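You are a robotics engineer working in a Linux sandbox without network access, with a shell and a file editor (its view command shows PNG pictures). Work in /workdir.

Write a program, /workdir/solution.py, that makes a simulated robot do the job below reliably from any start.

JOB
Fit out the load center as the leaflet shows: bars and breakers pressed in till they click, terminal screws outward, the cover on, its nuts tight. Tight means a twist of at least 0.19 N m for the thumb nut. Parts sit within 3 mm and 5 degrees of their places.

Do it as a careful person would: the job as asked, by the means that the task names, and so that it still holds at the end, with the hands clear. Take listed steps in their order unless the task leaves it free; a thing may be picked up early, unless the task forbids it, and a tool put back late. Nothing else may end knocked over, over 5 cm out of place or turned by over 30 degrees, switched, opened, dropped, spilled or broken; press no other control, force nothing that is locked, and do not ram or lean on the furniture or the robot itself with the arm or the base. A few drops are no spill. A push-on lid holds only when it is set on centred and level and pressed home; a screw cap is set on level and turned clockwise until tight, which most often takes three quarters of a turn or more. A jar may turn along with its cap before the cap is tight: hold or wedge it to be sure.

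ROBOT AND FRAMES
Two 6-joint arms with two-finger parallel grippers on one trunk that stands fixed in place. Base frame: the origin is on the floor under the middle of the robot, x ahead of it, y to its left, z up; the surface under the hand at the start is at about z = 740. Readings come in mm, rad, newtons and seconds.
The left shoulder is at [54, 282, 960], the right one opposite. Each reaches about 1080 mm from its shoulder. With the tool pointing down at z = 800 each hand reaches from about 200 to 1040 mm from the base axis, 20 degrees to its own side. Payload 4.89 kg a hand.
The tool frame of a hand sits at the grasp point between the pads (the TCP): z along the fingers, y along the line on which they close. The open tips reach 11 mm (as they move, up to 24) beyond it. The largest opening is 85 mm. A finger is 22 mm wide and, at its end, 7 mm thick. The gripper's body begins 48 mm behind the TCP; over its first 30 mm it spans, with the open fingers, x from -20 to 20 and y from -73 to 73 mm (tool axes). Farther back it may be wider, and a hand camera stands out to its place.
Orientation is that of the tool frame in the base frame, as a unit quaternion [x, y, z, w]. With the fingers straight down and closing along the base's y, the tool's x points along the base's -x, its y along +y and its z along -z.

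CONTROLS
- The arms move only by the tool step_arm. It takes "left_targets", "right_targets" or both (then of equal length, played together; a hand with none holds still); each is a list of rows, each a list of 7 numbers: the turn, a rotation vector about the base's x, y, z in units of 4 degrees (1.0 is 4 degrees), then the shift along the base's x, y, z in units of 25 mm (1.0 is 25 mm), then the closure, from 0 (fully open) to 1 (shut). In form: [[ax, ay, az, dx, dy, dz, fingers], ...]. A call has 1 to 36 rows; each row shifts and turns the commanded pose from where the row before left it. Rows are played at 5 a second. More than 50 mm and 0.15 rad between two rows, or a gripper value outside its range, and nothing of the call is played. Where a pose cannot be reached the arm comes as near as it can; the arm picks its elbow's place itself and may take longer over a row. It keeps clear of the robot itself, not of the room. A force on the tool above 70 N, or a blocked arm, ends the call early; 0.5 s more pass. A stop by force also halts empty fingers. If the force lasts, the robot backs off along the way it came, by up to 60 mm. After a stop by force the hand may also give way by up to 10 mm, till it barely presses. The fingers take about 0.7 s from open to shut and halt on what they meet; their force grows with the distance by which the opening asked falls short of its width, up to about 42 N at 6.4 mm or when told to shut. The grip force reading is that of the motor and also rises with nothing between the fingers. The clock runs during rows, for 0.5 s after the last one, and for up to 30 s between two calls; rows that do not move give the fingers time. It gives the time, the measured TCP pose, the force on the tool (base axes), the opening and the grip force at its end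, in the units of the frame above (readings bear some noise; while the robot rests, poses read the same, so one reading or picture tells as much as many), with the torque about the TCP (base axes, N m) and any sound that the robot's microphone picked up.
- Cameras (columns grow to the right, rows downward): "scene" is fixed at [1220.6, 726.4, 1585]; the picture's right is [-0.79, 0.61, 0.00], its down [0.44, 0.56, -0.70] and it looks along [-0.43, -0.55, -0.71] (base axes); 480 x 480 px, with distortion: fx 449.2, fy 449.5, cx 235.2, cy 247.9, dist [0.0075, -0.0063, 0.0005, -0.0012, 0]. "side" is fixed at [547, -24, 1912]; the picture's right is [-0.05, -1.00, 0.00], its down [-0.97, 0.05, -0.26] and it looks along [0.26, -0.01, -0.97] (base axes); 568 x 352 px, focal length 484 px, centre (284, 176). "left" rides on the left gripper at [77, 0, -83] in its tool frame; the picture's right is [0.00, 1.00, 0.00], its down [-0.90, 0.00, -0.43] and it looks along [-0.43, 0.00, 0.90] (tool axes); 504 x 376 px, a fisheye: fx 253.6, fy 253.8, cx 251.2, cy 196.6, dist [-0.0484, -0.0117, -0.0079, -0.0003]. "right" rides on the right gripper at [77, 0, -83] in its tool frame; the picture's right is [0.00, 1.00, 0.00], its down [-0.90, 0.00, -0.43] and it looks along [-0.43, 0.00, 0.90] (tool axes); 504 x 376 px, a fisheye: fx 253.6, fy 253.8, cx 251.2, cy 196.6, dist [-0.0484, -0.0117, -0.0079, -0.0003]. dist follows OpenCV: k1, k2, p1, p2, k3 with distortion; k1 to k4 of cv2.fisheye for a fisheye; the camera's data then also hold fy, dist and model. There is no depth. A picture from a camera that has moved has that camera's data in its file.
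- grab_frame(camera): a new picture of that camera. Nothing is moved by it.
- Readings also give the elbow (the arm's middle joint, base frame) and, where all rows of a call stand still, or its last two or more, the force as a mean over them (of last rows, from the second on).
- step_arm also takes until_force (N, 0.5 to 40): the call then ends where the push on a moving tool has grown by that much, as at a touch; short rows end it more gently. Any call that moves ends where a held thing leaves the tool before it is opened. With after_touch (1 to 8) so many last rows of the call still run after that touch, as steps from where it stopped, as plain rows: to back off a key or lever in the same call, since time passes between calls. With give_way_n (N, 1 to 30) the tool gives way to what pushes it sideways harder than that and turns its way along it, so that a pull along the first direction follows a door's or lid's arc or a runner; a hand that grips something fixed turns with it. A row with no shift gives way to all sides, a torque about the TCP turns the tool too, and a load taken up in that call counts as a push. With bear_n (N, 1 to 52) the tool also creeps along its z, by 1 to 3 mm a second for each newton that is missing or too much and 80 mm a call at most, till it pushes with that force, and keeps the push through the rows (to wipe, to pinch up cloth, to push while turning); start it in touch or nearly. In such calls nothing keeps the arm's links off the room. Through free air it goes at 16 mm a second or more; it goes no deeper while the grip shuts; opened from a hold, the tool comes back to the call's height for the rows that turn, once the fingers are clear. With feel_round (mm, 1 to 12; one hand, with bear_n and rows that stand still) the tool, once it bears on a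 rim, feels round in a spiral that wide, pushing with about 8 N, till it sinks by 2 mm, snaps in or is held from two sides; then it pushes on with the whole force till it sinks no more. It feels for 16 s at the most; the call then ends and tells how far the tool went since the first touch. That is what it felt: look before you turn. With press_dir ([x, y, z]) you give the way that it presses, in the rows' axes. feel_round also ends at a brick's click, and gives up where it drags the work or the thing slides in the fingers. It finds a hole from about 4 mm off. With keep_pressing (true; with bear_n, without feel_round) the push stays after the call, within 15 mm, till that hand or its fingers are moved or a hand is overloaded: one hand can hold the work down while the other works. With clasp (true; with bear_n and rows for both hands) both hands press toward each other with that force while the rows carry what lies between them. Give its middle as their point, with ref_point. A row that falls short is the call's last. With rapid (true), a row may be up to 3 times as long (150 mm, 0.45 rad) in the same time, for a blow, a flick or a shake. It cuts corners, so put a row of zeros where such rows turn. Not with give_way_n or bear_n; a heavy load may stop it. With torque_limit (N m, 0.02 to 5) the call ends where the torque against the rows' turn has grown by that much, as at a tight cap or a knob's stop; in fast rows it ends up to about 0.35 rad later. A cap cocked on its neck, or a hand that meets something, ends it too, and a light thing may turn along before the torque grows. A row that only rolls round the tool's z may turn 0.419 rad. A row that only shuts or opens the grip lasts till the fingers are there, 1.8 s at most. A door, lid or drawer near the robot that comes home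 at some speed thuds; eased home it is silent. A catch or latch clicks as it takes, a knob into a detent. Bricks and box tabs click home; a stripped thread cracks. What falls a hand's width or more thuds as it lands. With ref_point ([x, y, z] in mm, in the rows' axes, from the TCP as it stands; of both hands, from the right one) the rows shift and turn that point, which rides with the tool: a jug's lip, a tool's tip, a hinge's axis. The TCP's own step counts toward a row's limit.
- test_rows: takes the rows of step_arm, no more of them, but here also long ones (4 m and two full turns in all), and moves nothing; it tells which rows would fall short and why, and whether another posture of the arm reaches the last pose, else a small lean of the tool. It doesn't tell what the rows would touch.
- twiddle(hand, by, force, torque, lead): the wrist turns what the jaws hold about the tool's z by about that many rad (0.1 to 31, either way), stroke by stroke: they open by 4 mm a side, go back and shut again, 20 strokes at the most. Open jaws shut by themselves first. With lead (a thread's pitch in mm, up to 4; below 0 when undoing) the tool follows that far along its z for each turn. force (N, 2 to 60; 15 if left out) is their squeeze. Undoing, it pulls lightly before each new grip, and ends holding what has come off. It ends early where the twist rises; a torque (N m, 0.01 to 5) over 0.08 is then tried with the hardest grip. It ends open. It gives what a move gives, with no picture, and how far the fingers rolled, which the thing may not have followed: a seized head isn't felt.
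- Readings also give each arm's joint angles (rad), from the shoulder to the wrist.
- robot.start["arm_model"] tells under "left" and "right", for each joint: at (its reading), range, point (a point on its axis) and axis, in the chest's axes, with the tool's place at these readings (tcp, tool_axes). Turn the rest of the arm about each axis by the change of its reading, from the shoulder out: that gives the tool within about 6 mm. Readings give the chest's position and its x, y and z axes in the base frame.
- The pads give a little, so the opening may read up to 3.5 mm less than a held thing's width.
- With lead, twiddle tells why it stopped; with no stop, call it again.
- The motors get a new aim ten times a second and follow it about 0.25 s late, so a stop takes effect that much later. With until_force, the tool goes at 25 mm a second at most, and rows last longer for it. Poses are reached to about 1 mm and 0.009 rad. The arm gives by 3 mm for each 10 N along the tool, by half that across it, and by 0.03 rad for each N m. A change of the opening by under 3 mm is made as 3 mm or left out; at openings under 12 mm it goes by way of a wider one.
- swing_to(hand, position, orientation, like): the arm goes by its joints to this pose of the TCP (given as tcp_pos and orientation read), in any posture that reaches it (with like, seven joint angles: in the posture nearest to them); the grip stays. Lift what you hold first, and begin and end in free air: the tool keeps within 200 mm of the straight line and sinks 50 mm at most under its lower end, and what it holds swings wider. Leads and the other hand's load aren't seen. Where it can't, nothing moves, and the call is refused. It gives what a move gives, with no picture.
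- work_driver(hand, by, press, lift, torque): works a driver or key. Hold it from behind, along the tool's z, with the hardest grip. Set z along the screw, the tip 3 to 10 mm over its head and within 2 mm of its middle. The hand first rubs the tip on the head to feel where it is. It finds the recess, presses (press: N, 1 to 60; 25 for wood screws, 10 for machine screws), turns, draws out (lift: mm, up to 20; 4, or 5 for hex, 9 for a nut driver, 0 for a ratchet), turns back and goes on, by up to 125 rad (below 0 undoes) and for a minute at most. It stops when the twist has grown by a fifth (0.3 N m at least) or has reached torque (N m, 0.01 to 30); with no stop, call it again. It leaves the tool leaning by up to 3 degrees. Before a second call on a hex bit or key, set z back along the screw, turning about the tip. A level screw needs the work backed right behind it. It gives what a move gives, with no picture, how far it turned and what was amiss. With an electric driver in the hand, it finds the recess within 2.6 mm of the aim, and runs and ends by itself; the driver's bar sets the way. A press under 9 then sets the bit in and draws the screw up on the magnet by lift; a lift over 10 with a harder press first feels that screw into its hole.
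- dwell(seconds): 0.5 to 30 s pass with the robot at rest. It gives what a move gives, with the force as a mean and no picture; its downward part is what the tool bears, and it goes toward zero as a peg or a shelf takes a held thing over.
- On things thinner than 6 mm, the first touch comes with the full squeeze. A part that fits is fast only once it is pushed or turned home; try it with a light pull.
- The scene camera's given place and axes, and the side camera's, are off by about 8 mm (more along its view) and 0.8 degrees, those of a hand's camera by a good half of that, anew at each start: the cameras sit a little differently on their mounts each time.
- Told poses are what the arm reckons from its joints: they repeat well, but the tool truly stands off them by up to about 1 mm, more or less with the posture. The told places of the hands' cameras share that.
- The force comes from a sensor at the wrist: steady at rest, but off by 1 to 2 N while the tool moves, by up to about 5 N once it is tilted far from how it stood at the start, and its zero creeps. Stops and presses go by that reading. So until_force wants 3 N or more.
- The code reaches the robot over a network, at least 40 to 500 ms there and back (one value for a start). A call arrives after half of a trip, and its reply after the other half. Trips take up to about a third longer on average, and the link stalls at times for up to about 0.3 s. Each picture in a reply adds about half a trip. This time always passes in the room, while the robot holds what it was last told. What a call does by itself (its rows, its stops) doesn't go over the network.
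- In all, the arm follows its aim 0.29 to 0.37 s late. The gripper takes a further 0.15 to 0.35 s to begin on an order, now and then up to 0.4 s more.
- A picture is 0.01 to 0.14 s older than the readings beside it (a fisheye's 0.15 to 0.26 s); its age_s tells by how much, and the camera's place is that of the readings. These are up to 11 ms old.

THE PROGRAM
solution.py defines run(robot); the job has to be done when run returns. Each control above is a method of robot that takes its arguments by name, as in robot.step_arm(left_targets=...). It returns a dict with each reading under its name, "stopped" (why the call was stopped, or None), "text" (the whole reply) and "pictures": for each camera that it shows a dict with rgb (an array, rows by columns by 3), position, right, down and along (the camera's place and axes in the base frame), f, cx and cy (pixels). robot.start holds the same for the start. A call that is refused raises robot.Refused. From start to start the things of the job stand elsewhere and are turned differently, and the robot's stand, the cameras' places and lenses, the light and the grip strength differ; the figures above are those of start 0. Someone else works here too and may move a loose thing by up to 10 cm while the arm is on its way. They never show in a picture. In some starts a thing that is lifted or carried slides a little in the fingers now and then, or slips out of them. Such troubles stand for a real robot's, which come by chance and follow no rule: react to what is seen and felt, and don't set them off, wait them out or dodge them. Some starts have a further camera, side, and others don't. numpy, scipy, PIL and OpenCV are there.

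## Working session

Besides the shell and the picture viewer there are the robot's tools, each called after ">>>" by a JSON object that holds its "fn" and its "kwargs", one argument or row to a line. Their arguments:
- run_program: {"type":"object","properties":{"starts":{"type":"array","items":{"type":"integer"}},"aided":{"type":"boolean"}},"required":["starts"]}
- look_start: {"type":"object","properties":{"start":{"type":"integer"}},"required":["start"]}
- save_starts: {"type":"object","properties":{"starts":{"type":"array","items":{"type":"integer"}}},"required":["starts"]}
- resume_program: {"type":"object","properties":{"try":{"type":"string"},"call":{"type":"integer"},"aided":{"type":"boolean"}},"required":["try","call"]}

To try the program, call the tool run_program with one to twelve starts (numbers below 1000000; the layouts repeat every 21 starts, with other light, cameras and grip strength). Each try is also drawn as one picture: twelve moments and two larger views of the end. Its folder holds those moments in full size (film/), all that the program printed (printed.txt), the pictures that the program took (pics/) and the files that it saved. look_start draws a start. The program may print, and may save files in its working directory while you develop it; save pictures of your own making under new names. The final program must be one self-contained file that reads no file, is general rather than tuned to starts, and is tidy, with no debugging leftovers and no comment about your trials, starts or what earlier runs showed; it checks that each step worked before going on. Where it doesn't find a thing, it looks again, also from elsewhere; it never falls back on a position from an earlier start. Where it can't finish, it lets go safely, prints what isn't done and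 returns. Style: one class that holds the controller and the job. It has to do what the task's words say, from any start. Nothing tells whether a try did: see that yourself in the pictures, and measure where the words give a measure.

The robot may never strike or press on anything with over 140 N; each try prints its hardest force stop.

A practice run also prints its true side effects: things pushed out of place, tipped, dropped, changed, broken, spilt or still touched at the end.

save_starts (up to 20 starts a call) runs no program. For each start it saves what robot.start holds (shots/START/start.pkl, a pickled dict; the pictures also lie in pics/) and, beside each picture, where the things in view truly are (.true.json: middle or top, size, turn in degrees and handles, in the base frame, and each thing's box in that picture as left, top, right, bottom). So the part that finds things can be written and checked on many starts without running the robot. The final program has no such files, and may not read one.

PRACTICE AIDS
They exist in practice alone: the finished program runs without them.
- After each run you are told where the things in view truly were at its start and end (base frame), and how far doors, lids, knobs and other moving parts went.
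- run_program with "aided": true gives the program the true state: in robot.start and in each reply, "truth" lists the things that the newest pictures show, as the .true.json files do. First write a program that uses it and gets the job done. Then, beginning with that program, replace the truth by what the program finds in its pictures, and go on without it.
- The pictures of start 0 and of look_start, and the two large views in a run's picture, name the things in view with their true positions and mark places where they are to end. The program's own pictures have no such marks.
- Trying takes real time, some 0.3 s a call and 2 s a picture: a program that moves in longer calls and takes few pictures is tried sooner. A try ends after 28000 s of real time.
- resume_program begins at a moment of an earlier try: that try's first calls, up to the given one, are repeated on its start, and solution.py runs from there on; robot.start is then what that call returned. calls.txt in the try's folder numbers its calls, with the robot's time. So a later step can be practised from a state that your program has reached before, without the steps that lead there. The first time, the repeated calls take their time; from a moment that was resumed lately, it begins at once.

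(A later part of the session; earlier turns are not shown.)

View /workdir/tmp/m1.png

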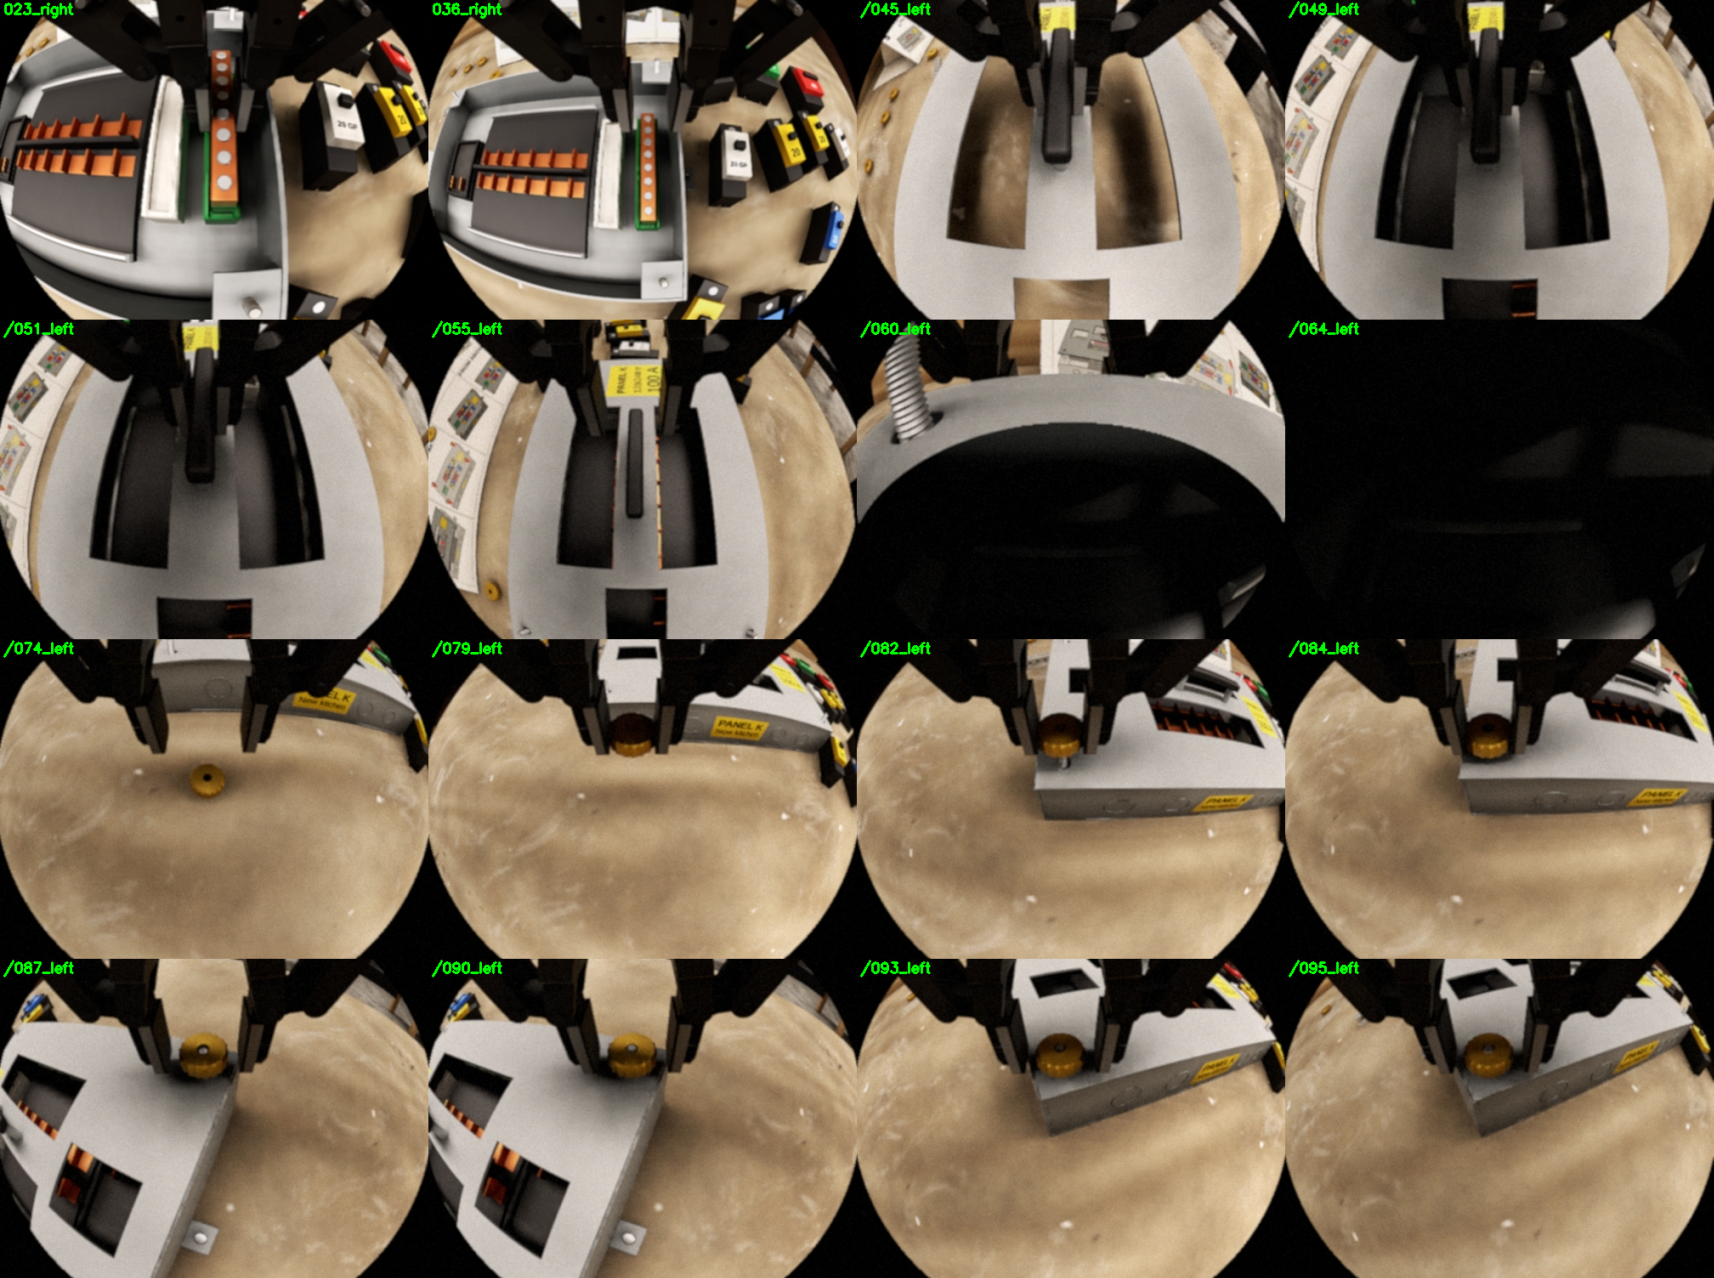

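```bash
cd /workdir && ls && cat vis.py && cat base.py
```

```text
base.py
ex1.py
fitbox.py
fitparts.py
models.py
pics
runs
shots
solution.py
start0
tmp
tools.py
vis.py
import numpy as np, cv2
from scipy.spatial.transform import Rotation as Rot

TABLE = np.array([190., 165, 125])

def frame(xyz=(0, 0, 0), rot=None):
    T = np.eye(4); T[:3, 3] = xyz
    if rot is not None: T[:3, :3] = rot.as_matrix() if isinstance(rot, Rot) else rot
    return T
def flat(x, y, z, yaw=0.): return frame((x, y, z), Rot.from_euler('z', yaw, degrees=True))
def nudge(v): return frame(v[:3], Rot.from_rotvec(np.radians(v[3:6])))
def inv(T): return np.linalg.inv(T)
def move(T, P): return np.asarray(P, float) @ T[:3, :3].T + T[:3, 3]
def yaw_of(T): return np.degrees(np.arctan2(T[1, 0], T[0, 0]))

class View:
    def __init__(self, pic):
        u, _, vt = np.linalg.svd(np.array([pic['right'], pic['down'], pic['along']], float).T)
        self.told = frame(pic['position'], u @ vt)
        self.pose = self.told
        self.f = np.array([pic['f'], pic['fy']]); self.c = np.array([pic['cx'], pic['cy']]); self.k = np.array(pic['dist'], float)
        self.rgb = pic['rgb'].astype(np.float32)
        self.free = None
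    def bend(self, th):
        t2 = th * th; k = self.k
        return 1 + t2 * (k[0] + t2 * (k[1] + t2 * (k[2] + t2 * k[3])))
    def pixel(self, q):
        r = np.hypot(q[..., 0], q[..., 1]); th = np.minimum(np.arctan2(r, q[..., 2]), 1.3)
        return self.c + self.f * q[..., :2] * (th * self.bend(th) / np.maximum(r, 1e-9))[..., None]
    def ray(self, uv):
        p = (uv - self.c) / self.f; d = np.linalg.norm(p, axis=-1); th = d
        for _ in range(8): th = np.minimum(d / self.bend(th), 1.3)
        return np.concatenate([p * (np.sin(th) / np.maximum(d, 1e-9))[..., None], np.cos(th)[..., None]], -1)
    def at(self, uv, img=None):
        uv = uv.astype(np.float32)
        return cv2.remap(self.rgb if img is None else img, uv[..., 0], uv[..., 1], cv2.INTER_LINEAR)

def cast(blocks, o, d):
    """nearest hit of rays on blocks (rows: lo, hi, colour): distance, block, axis of the face"""
    d = np.where(np.abs(d) < 1e-9, 1e-9, d)[:, None, :]
    a, b = (blocks[:, :3] - o) / d, (blocks[:, 3:6] - o) / d
    near = np.minimum(a, b); t = near.max(-1)
    t = np.where((t <= np.maximum(a, b).min(-1)) & (t > 0), t, np.inf)
    k = t.argmin(1); i = np.arange(len(k))
    return t[i, k], k, near[i, k].argmax(-1)

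def colours(blocks, o, d, back=TABLE):
    t, k, ax = cast(blocks, o, d)
    c = blocks[k, 6:9] * np.where(ax == 2, 1, 0.62)[:, None]
    return np.where(np.isfinite(t)[:, None], c, back)

def edge_samples(blocks, gap):
    """(block, weights from lo to hi, axis)"""
    K, W, A = [], [], []
    for k, b in enumerate(blocks):
        if b[9] == 0: continue
        for a in range(3):
            L = b[3 + a] - b[a]
            if L < 5: continue
            n = max(1, int((L - 3) / gap)); t = (1.5 + (np.arange(n) + .5) / n * (L - 3)) / L
            for i in (0, 1):
                for j in (0, 1):
                    w = np.zeros((n, 3)); w[:, a] = t; w[:, (a + 1) % 3] = i; w[:, (a + 2) % 3] = j
                    K += [k] * n; A += [a] * n; W.append(w)
    return np.array(K), np.vstack(W), np.array(A)

def points(blocks, K, W): return blocks[K, :3] * (1 - W) + blocks[K, 3:6] * W

def find_edges(view, blocks, M, reach, gap=4., mincon=45, back=TABLE):
    """M: model -> camera"""
    K, W, A = edge_samples(blocks, gap)
    P = points(blocks, K, W); q = move(M, P); uv = view.pixel(q)
    o = inv(M)[:3, 3]; h, w = view.rgb.shape[:2]
    ok = (np.linalg.norm(uv - view.c, axis=1) < 235) & (uv > 5).all(1) & (uv[:, 0] < w - 6) & (uv[:, 1] < h - 6) & (q[:, 2] > 10)
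    if view.free is not None:
        ij = np.clip(np.round(uv).astype(int), 0, [w - 1, h - 1]); ok &= view.free[ij[:, 1], ij[:, 0]]
    K, W, A, P, uv = K[ok], W[ok], A[ok], P[ok], uv[ok]
    if len(K) == 0: return None
    L = np.linalg.norm(P - o, axis=1)
    ok = cast(blocks, o, (P - o) / L[:, None])[0] > L - 0.3
    K, W, A, P, uv, L = K[ok], W[ok], A[ok], P[ok], uv[ok], L[ok]
    if len(K) == 0: return None
    t = view.pixel(move(M, P + np.eye(3)[A])) - uv; tl = np.linalg.norm(t, axis=1); t /= tl[:, None] + 1e-9
    n = t[:, ::-1] * [1, -1]
    c = [colours(blocks, o, view.ray(uv + s * n) @ M[:3, :3], back) for s in (-2.2, -.15, .15, 2.2)]
    e = c[2] - c[1]; con = np.linalg.norm(e, axis=1)
    ok = (con > mincon) & (np.linalg.norm(c[0] - c[1], axis=1) + np.linalg.norm(c[2] - c[3], axis=1) < .3 * con) & (tl * L > 0.35 * view.f[0])
    K, W, P, uv, t, n, e, con = K[ok], W[ok], P[ok], uv[ok], t[ok], n[ok], e[ok], con[ok]
    if len(K) == 0: return None
    s = np.arange(-reach - 1.5, reach + 1.6, .5)
    prof = sum(view.at(uv[:, None] + s[None, :, None] * n[:, None] + a * t[:, None]) for a in (-1, 0, 1)) / 3
    g = np.einsum('nsc,nc->ns', prof, e / con[:, None]); g = (g[:, 4:] - g[:, :-4]) / 2; s = s[2:-2]
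    peak = (g[:, 1:-1] >= g[:, :-2]) & (g[:, 1:-1] > g[:, 2:])
    j = np.where(peak, g[:, 1:-1] * np.exp(-.5 * (s[1:-1] / reach) ** 2), -1e9).argmax(1) + 1; i = np.arange(len(j))
    a, b, c = g[i, j - 1], g[i, j], g[i, j + 1]
    off = s[j] + .25 * np.clip((a - c) / np.minimum(a - 2 * b + c, -1e-6), -1, 1)
    wt = np.clip((b - 4) / 20, 0, 1) * peak[i, j - 1]
    return dict(K=K, W=W, P=P, n=n, uv=uv + off[:, None] * n, w=wt, off=off, g=b, con=con)

def draw(view, blocks, M, E=None, s=3):
    im = cv2.resize(view.rgb.astype(np.uint8), None, fx=s, fy=s, interpolation=cv2.INTER_CUBIC)
    K, W, A = edge_samples(blocks, 1.5); P = points(blocks, K, W); o = inv(M)[:3, 3]; L = np.linalg.norm(P - o, axis=1)
    ok = cast(blocks, o, (P - o) / L[:, None])[0] > L - 0.3
    for p in (view.pixel(move(M, P[ok])) + .5) * s - .5:
        if 0 <= p[0] < im.shape[1] - 1 and 0 <= p[1] < im.shape[0] - 1: im[int(round(p[1])), int(round(p[0]))] = (0, 255, 255)
    if E is not None:
        for p, w in zip((E['uv'] + .5) * s - .5, E['w']):
            if w > 0: cv2.circle(im, (int(round(p[0])), int(round(p[1]))), 1, (255, 0, 255), -1)
    return im[::-1, ::-1]

def solve(fun, x, prior, scale, steps=4):
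    """robust Gauss-Newton; fun gives residuals and weights; prior is the spread of x round zero"""
    x = np.array(x, float); Pm = np.diag(1 / np.asarray(prior, float) ** 2)
    for _ in range(steps):
        r, w = fun(x)
        J = np.stack([(fun(x + 1e-3 * e)[0] - r) / 1e-3 for e in np.eye(len(x))], 1)
        w = w / (1 + (r / scale) ** 2) ** 2
        H = J.T @ (J * w[:, None]) + Pm
        x -= np.linalg.solve(H, J.T @ (r * w) + Pm @ x)
    return x, H

MOUNT = frame((77, 0, -82.5), Rot.from_euler('zyx', [90, -25.5, 0], degrees=True))
def tip(w): return np.sqrt(57.5 ** 2 - (w / 2 - 5.7) ** 2) - 33
def fingers(w, dw=0, dz=0, hx=11):
    B = []; z = tip(w) + dz; a = w / 2 + dw
    def add(x, y0, y1, z0, z1, use):
        for s in (1, -1): B.append([-x, min(s * y0, s * y1), z0, x, max(s * y0, s * y1), z1, 50, 45, 45, use])
    add(hx, a, a + 6.5, z - 37.5, z, 1)
    add(9, a + 6.5, a + 14, z - 38, z - 5, 0)
    add(15, a + 1, a + 32, z - 62, z - 36, 0)
    add(20, a + 1, 73, -90, z - 55, 0)
    B.append([-37, -37, -120, 37, 37, -58, 50, 45, 45, 0])
    return np.array(B, float)
def free_mask(v, w, D=np.eye(4)):
    u, r = np.meshgrid(np.arange(0, 504, 3.), np.arange(0, 376, 3.)); C = MOUNT @ D
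    t = cast(fingers(w), C[:3, 3], v.ray(np.stack([u, r], -1).reshape(-1, 2)) @ C[:3, :3].T)[0]
    m = cv2.dilate(np.isfinite(t).reshape(u.shape).astype(np.uint8), np.ones((5, 5), np.uint8))
    return np.kron(m, np.ones((3, 3), np.uint8))[:376, :504] == 0
import numpy as np, cv2
from scipy.spatial.transform import Rotation as Rot

DOWN = Rot.from_quat([0, 1, 0, 0])

def down(yaw=0.0, pitch=0.0, roll=0.0):
    return Rot.from_euler('z', yaw, degrees=True) * Rot.from_euler('y', -pitch, degrees=True) * Rot.from_euler('x', roll, degrees=True) * DOWN

class Base:
    def __init__(self, robot):
        self.robot = robot
        self.last = robot.start
        self.pos = {h: np.array(robot.start[h + '_tcp_pos'], float) for h in ('left', 'right')}
        self.rot = {h: Rot.from_quat(robot.start[h + '_orientation']) for h in ('left', 'right')}
        self.grip = {h: float(np.clip(1 - robot.start[h + '_opening'] / 85., 0, 1)) for h in ('left', 'right')}
    def sync(self, r, h):
        self.last = r
        self.pos[h] = np.array(r[h + '_tcp_pos'], float)
        self.rot[h] = Rot.from_quat(r[h + '_orientation'])
    def rows(self, h, pos, rot=None, grip=None, step=40., turn=0.12, n=None):
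        rot = rot or self.rot[h]
        if grip is not None: self.grip[h] = grip
        d = np.asarray(pos, float) - self.pos[h]
        w = (rot * self.rot[h].inv()).as_rotvec()
        n = n or int(max(1, np.ceil(np.linalg.norm(d) / step), np.ceil(np.linalg.norm(w) / turn)))
        return [list(map(float, np.r_[np.degrees(w) / 4 / n, d / 25 / n, self.grip[h]])) for _ in range(n)]
    def go(self, h, pos, rot=None, grip=None, step=40., turn=0.12, n=None, show=True, **kw):
        rows = self.rows(h, pos, rot, grip, step, turn, n)
        for i in range(0, len(rows), 36):
            r = self.robot.step_arm(**{h + '_targets': rows[i:i + 36]}, **kw)
            self.last = r
            if r['stopped']: break
        if r['stopped'] or 'out of reach' in r['text'] or 'bear_n' in kw or 'give_way_n' in kw: self.sync(r, h)
        else:
            self.pos[h] = np.array(pos, float); self.rot[h] = rot or self.rot[h]
            e = r[h + '_tcp_pos'] - self.pos[h]
            if np.linalg.norm(r[h + '_contact_force'][:2]) < 2 and r[h + '_contact_force'][2] < 1 and np.linalg.norm(e) > 1.2: self.sync(r, h)
        if show: self.show(h, r)
        return r
    def show(self, h, r):
        e = (Rot.from_quat(r[h + '_orientation']) * DOWN.inv()).as_euler('xyz', degrees=True).round(1).tolist()
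        extra = [l for l in r['text'].split('\n') if not l.startswith(('left_', 'right_', 'chest', 'time_s', 'left joints', 'right joints'))]
        print('t%.1f' % r['time_s'], h, r[h + '_tcp_pos'], e, 'F', r[h + '_contact_force'], 'M', r[h + '_moment'], 'op', r[h + '_opening'], r[h + '_grip_force'], (r['stopped'] or '')[:17], [e[:300] for e in extra if not e.startswith('stopped')])
    def look(self, cam):
        return self.robot.grab_frame(camera=cam)['pictures'][cam]
    def cam_at(self, h, campos, rot, **kw):
        return self.go(h, np.asarray(campos, float) - rot.apply([77, 0, -83]), rot, **kw)

def stretch(h, p, R):
    """distance from shoulder to first wrist joint (817 at most)"""
    s = 1 if h == 'left' else -1
    z = R.apply([0, 0, 1])
    W = np.asarray(p, float) - 242 * z - [60, 420 * s, 960]
    rho = np.hypot(W[0], W[1])
    a = np.arctan2(W[1], W[0]) + s * np.arcsin(134 / rho)
    n = np.array([-np.sin(a), np.cos(a), 0])
    a5 = np.cross(z, n); a5 /= np.linalg.norm(a5)
    J = W + s * 134 * n - 100 * a5
    return np.linalg.norm(J)
```

```bash
cd /workdir && cat models.py && cat fitbox.py && cat fitparts.py && cat tools.py
```

```text
import numpy as np
def blk(x0,x1,y0,y1,z0,z1,c,use=1): return [min(x0,x1),min(y0,y1),z0,max(x0,x1),max(y0,y1),z1,*c,use]
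GREY=(190,190,192); DARK=(80,76,78); BLACK=(35,33,33); COPPER=(230,130,70); WHITE=(240,235,228); GREEN=(25,120,45); STEEL=(215,215,215)
BOX0=dict(bx=115,by=170,bz=66,wall=2,fz=3,px=86,py=82,pz=14,sx0=3,sx1=24,sy=78,sz=15.5,rx0=81,rx1=85,rz=21,ry=81,dz=24,dx=2.5,dy=81,
  wy=-106,gy=-141,hx=53,hw=10.5,hz=39,hc=0,post=29,my=130,mc=5,mx=43,mw=31,mz=30,mf=24,pitch=26.,stx0=6,stx1=22,stz=24,stw=1,mst=-22,py0=0)
def box(p):
    g=type('G',(),p); B=[blk(-g.bx+g.wall,g.bx-g.wall,-g.by+g.wall,g.by-g.wall,0,g.fz,(170,170,172),0)]
    y=g.py0
    for s in (1,-1):
        B+=[blk(s*g.bx,s*(g.bx-g.wall),-g.by,g.by,0,g.bz,GREY),blk(-g.bx,g.bx,s*g.by,s*(g.by-g.wall),0,g.bz,GREY)]
        B+=[blk(s*g.sx0,s*g.sx1,y-g.sy,y+g.sy,g.pz,g.sz,COPPER),blk(s*g.rx0,s*g.rx1,y-g.ry,y+g.ry,g.pz,g.rz,STEEL)]
        for t in (1,-1): B.append(blk(s*g.bx,s*(g.bx-g.post),t*g.by,t*(g.by-g.post),g.bz-8,g.bz,GREY))
        for k in range(6): B.append(blk(s*g.stx0,s*g.stx1,y+(k-2.5)*g.pitch-g.stw,y+(k-2.5)*g.pitch+g.stw,g.sz,g.stz,COPPER))
        B.append(blk(g.mc+g.mst-8,g.mc+g.mst+8,g.my+s*g.pitch/2-g.stw,g.my+s*g.pitch/2+g.stw,g.mf,g.mf+g.stz-g.pz,COPPER))
    B+=[blk(-g.px,g.px,y-g.py,y+g.py,g.fz,g.pz,DARK),blk(-g.dx,g.dx,y-g.dy,y+g.dy,g.pz,g.dz,BLACK)]
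    B+=[blk(g.hc-g.hx,g.hc+g.hx,g.wy-g.hw,g.wy+g.hw,g.fz,g.hz,WHITE),blk(g.hc-g.hx,g.hc+g.hx,g.gy-g.hw,g.gy+g.hw,g.fz,g.hz,GREEN)]
    B+=[blk(g.mc-g.mx,g.mc+g.mx,g.my-g.mw,g.my+g.mw,g.fz,g.mf,(55,52,54))]
    for s in (1,-1):
        B+=[blk(g.mc+s*g.mx,g.mc+s*(g.mx-4),g.my-g.mw,g.my+g.mw,g.mf,g.mz,BLACK),blk(g.mc-g.mx,g.mc+g.mx,g.my+s*g.mw,g.my+s*(g.mw-4),g.mf,g.mz,BLACK)]
    return np.array(B,float)
BLUE=(40,100,210); YELLOW=(235,200,40); RED=(215,35,35)
BRK0=dict(l=38,w=12.7,h=46,f0=-22,f1=22,fw=12.7,fh=56,t0=1,t1=10,tw=4.5,th=66)
def breaker(p,col,dw=0):
    g=type('G',(),p)
    return np.array([blk(-g.l,g.l,-g.w-dw,g.w+dw,0,g.h,(50,47,47)),blk(g.f0,g.f1,-g.fw-dw,g.fw+dw,g.h,g.fh,col),blk(g.t0,g.t1,-g.tw-dw,g.tw+dw,g.fh,g.th,BLACK)],float)
BAR0=dict(l=50,w=6,f=6,h=19)
def bar(p,col,foot):
    g=type('G',(),p)
    return np.array([blk(-g.l,g.l,-g.w,g.w,0,g.f,foot),blk(-g.l,g.l,-g.w,g.w,g.f,g.h,col)],float)
COV0=dict(x=115,y=170,t=2,w0=19,w1=65,wy=80,mx=23,my0=95,my1=149,hy=50,hw=6,h0=26,h1=38,l0=-158,l1=-100,lx=38)
def cover(p):
    g=type('G',(),p); c=(205,203,203); B=[]
    for s in (1,-1):
        B+=[blk(s*g.w1,s*g.x,-g.y,g.y,0,g.t,c),blk(s*g.mx,s*g.w1,g.my0,g.my1,0,g.t,c)]
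    B+=[blk(-g.w0,g.w0,-g.wy,g.wy,0,g.t,c),blk(-g.w1,g.w1,-g.y,-g.wy,0,g.t,c),blk(-g.w1,g.w1,g.wy,g.my0,0,g.t,c),blk(-g.w1,g.w1,g.my1,g.y,0,g.t,c)]
    B+=[blk(-g.hw,g.hw,-g.hy,g.hy,g.h0,g.h1,BLACK),blk(-g.lx,g.lx,g.l0,g.l1,g.t,g.t+.05,(235,215,70))]
    return np.array(B,float)
from tools import *
from vis import *
import models
np.set_printoptions(precision=2,suppress=True,linewidth=160)
d='runs/004_start0/pics/'
def L(n): 
    f=glob.glob(d+'%03d_*.png'%n)[0]; v=View(loadpic(f)); v.h=0 if 'right' in f else 1; return v
F=[(L(n),w) for n,w in ((81,85.1),(83,43.1),(166,85.1),(168,42.8))]
xc=np.zeros(12)
for reach in (24,16,8,4,2,2):
    Es=[find_edges(v,fingers(w),inv(MOUNT@nudge(xc[6*v.h:6*v.h+6])),reach,2) for v,w in F]
    def fun(x): return np.concatenate([((v.pixel(move(inv(MOUNT@nudge(x[6*v.h:6*v.h+6])),E['P']))-E['uv'])*E['n']).sum(1) for (v,w),E in zip(F,Es)]),np.concatenate([E['w'] for E in Es])
    xc,H=solve(fun,xc,[5,5,5,.3,.3,.3]*2,reach/2); r,w=fun(xc); print(len(r),np.median(abs(r)).round(2),xc)
V=[L(n) for n in (5,7,9,12,14,17,19,22,24,26,29,31,33,36,38,96,98,101,103,105,108,110,112,115,117,119,121,124,126,128)]
for v in V: v.free=free_mask(v,85,nudge(xc[6*v.h:6*v.h+6]))
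p=dict(models.BOX0); p.update(bz=60.5,by=170,py=83,pz=12.9,sx1=24.4,sy=78.8,sz=13.3,rx0=80.5,rz=19,ry=83,dz=27.7,dy=80,wy=-106,gy=-142,hx=55,hw=10.9,hz=34,post=33,my=122,mx=43.5,mw=31,mz=20,mf=12.9,pitch=26.3,stx0=7,stx1=24,stz=24.5,mst=-24)
T0=flat(811,1,740,0)
x=np.r_[np.zeros(4),xc,np.zeros(3),np.zeros(3)]
def Ms(x): 
    T=T0@nudge([x[0],x[1],x[2],0,0,x[3]]); D=[nudge(x[4:10]),nudge(x[10:16])]
    return [inv(frame(x[16:19]*(v.h-.5))@v.told@D[v.h])@T for v in V]+[inv(MOUNT@D[v.h]) for v,w in F]
pr=[30,30,0.01,5]+[6,6,6,.5,.5,.5]*2+[1,1,1]+[1,1,.5]
free=[]; VV=V+[v for v,w in F]
for it,reach in enumerate([8,5,4,4,3,3,2,2,2]):
    if it==2:
        free=[k for k in p if k not in ('wall','fz','stw','dx','sx0')]; x=np.r_[x,np.zeros(len(free))]; pr=pr+[3]*len(free)
    def B(x): return [models.box({k:v+(x[22+free.index(k)] if k in free else 0) for k,v in p.items()})]*len(V)+[fingers(w,x[19],x[20],11+x[21]) for v,w in F]
    Es=[find_edges(v,b,M,reach,6 if i<len(V) else 1) for i,(v,M,b) in enumerate(zip(VV,Ms(x),B(x)))]
    def fun(x):
        return np.concatenate([((v.pixel(move(M,points(b,E['K'],E['W'])))-E['uv'])*E['n']).sum(1) for v,M,E,b in zip(VV,Ms(x),Es,B(x))]),np.concatenate([E['w'] for E in Es])
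    x,Hs=solve(fun,x,pr,reach/2,2)
    r,w=fun(x); print(it,len(r),np.median(np.abs(r[w>.3])).round(3),x[:22])
sd=np.sqrt(np.diag(np.linalg.inv(Hs))); print(sd[:22])
print(', '.join('%s=%.2f'%(k,p[k]+x[22+i]) for i,k in enumerate(free)))
bs=B(x)
for i,(v,M,E,b) in enumerate(zip(V,Ms(x),Es,bs)):
    if i%2: continue
    C=inv(M)
    def f1(y): return ((v.pixel(move(inv(frame(y)@C),points(b,E['K'],E['W'])))-E['uv'])*E['n']).sum(1),E['w']
    y,_=solve(f1,np.zeros(3),[5]*3,1); print(v.h,v.told[:3,3],y,np.median(abs(f1(y)[0])).round(2))
pickle.dump((x,p,free),open('tmp/fit.pkl','wb'))
save('tmp/m1.png',np.vstack([draw(V[i],bs[i],Ms(x)[i],Es[i])[200:950] for i in (11,17)]))
from tools import *
from vis import *
import models as m
np.set_printoptions(precision=2,suppress=True,linewidth=160)
d='runs/004_start0/pics/'
X=pickle.load(open('tmp/fit.pkl','rb'))[0]
def L(n): 
    f=glob.glob(d+'%03d_*.png'%n)[0]; v=View(loadpic(f)); v.h=0 if 'right' in f else 1
    D=nudge(X[4+6*v.h:10+6*v.h]); v.pose=frame(X[16:19]*(v.h-.5))@v.told@D; v.free=free_mask(v,85,D); return v
def fit(p,fn,T0,ns,gap=2,mincon=45,show=0):
    V=[L(n) for n in ns]; keys=list(p); x=np.zeros(3+len(keys))
    Tx=lambda x:T0@flat(x[0],x[1],0,x[2]); B=lambda x:fn({k:p[k]+x[3+i] for i,k in enumerate(keys)})
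    for it,reach in enumerate([5,4,3,3,2,2]):
        Es=[find_edges(v,B(x),inv(v.pose)@Tx(x),reach,gap,mincon) for v in V]
        def fun(x):
            b=B(x); return np.concatenate([((v.pixel(move(inv(v.pose)@Tx(x),points(b,E['K'],E['W'])))-E['uv'])*E['n']).sum(1) for v,E in zip(V,Es) if E]),np.concatenate([E['w'] for E in Es if E])
        x,H=solve(fun,x,[3,3,3]+[2]*len(keys),reach/2,2)
    T=Tx(x); print(T[:2,3],round(yaw_of(T),2),np.median(abs(fun(x)[0])).round(2),', '.join('%s=%.2f'%(k,p[k]+x[3+i]) for i,k in enumerate(keys)))
    v=V[show]; im=draw(v,B(x),inv(v.pose)@T,Es[show]); c=((np.array([503,375])-v.pixel(move(inv(v.pose),T[:3,3]+[0,0,15])))*3).astype(int)
    return im,np.pad(im,((250,250),(250,250),(0,0)))[c[1]:c[1]+500,c[0]:c[0]+500]
if __name__=='__main__':
    ims=[]
    ims.append(fit(m.BRK0,lambda p:m.breaker(p,m.BLUE),flat(728,-360,740,-28),[42,45,47,50,52,54,64,66],show=4)[1])
    ims.append(fit(m.BRK0,lambda p:m.breaker(p,m.YELLOW),flat(679,-182,740,-26),[42,45,47,50,9,7],show=2)[1])
    ims.append(fit(m.BRK0,lambda p:m.breaker(p,m.BLUE),flat(630,-303,740,-1),[42,45,47,50,52],show=1)[1])
    ims.append(fit(m.BRK0,lambda p:m.breaker(p,m.GREEN,13.1),flat(970,-306,740,-15),[57,59,62,54],show=1)[1])
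    ims.append(fit(m.BAR0,lambda p:m.bar(p,m.COPPER,m.GREEN),flat(920,419,740,115),[143,146,148,150],show=1)[1])
    ims.append(fit(m.BAR0,lambda p:m.bar(p,(200,200,200),m.WHITE),flat(949,227,740,111),[150,153,101,121],mincon=30,show=1)[1])
    a=fit(m.COV0,m.cover,flat(749,410,740,-5),[132,134,136,139,141],4)[0]
    montage([i[...,::-1] for i in ims],'tmp/m1.png',3); save('tmp/m2.png',a[100:1000])
import numpy as np, cv2, pickle, json, os, glob
from PIL import Image
def montage(files, out, cols=3, scale=1.0, labels=None):
    ims=[cv2.imread(f) if isinstance(f,str) else f for f in files]
    h=max(i.shape[0] for i in ims); w=max(i.shape[1] for i in ims)
    rows=(len(ims)+cols-1)//cols
    M=np.zeros((rows*h,cols*w,3),np.uint8)
    for k,i in enumerate(ims):
        r,c=divmod(k,cols)
        M[r*h:r*h+i.shape[0],c*w:c*w+i.shape[1]]=i
        if labels: cv2.putText(M,str(labels[k]),(c*w+4,r*h+16),cv2.FONT_HERSHEY_SIMPLEX,0.55,(0,255,0),2)
    if scale!=1: M=cv2.resize(M,None,fx=scale,fy=scale,interpolation=cv2.INTER_CUBIC if scale>1 else cv2.INTER_AREA)
    cv2.imwrite(out,M)

def cam_axes(c):
    R=np.array([c['right'],c['down'],c['along']],float)
    u,s,vt=np.linalg.svd(R); return u@vt
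def project(c,P):
    P=np.asarray(P,float); sh=P.shape[:-1]
    q=(P.reshape(-1,3)-np.asarray(c['position']))@cam_axes(c).T
    fy=c.get('fy',c['f']); m=c.get('model')
    if m=='fisheye':
        r=np.hypot(q[:,0],q[:,1]); th=np.arctan2(r,q[:,2]); k=c['dist']; t2=th*th
        d=th*(1+t2*(k[0]+t2*(k[1]+t2*(k[2]+t2*k[3]))))/np.maximum(r,1e-9)
        x,y=q[:,0]*d,q[:,1]*d
    else:
        x,y=q[:,0]/q[:,2],q[:,1]/q[:,2]
        if m=='radial':
            k1,k2,p1,p2,k3=c['dist']; r2=x*x+y*y; g=1+r2*(k1+r2*(k2+r2*k3))
            x,y=x*g+2*p1*x*y+p2*(r2+2*x*x),y*g+p1*(r2+2*y*y)+2*p2*x*y
    return np.stack([c['cx']+c['f']*x,c['cy']+fy*y],-1).reshape(*sh,2)
def rays(c,uv):
    uv=np.asarray(uv,float).reshape(-1,2); fy=c.get('fy',c['f'])
    x=(uv[:,0]-c['cx'])/c['f']; y=(uv[:,1]-c['cy'])/fy; m=c.get('model')
    if m=='fisheye':
        d=np.hypot(x,y); th=d.copy(); k=c['dist']
        for _ in range(20):
            t2=th*th; th=d/(1+t2*(k[0]+t2*(k[1]+t2*(k[2]+t2*k[3]))))
        s=np.sin(th)/np.maximum(d,1e-9); q=np.stack([x*s,y*s,np.cos(th)],-1)
    else:
        if m=='radial':
            k1,k2,p1,p2,k3=c['dist']; x0,y0=x.copy(),y.copy()
            for _ in range(10):
                r2=x*x+y*y; g=1+r2*(k1+r2*(k2+r2*k3))
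                x,y=(x0-2*p1*x*y-p2*(r2+2*x*x))/g,(y0-p1*(r2+2*y*y)-2*p2*x*y)/g
        q=np.stack([x,y,np.ones_like(x)],-1); q/=np.linalg.norm(q,axis=1)[:,None]
    return q@cam_axes(c)
def onz(c,uv,z):
    d=rays(c,uv); p=np.asarray(c['position'],float)
    return p+d*((z-p[2])/d[:,2])[:,None]
def tri(cs,uvs):
    A=np.zeros((3,3));b=np.zeros(3)
    for c,uv in zip(cs,uvs):
        d=rays(c,uv)[0]; M=np.eye(3)-np.outer(d,d); A+=M; b+=M@np.asarray(c['position'])
    return np.linalg.solve(A,b)
def loadpic(png):
    c=json.load(open(png[:-4]+'.json')); c['rgb']=np.array(Image.open(png).convert('RGB')); return c
def ortho(c,x0,x1,y0,y1,z,res=0.5):
    """picture from above: rows run from x1 (far) to x0, columns from y1 (left) to y0"""
    xs=np.arange(x1,x0,-res); ys=np.arange(y1,y0,-res)
    X,Y=np.meshgrid(xs,ys,indexing='ij')
    uv=project(c,np.stack([X,Y,np.full_like(X,z)],-1)).astype(np.float32)
    return cv2.remap(c['rgb'],uv[...,0],uv[...,1],cv2.INTER_CUBIC)
def save(f,rgb): Image.fromarray(np.ascontiguousarray(rgb)).save(f)
```

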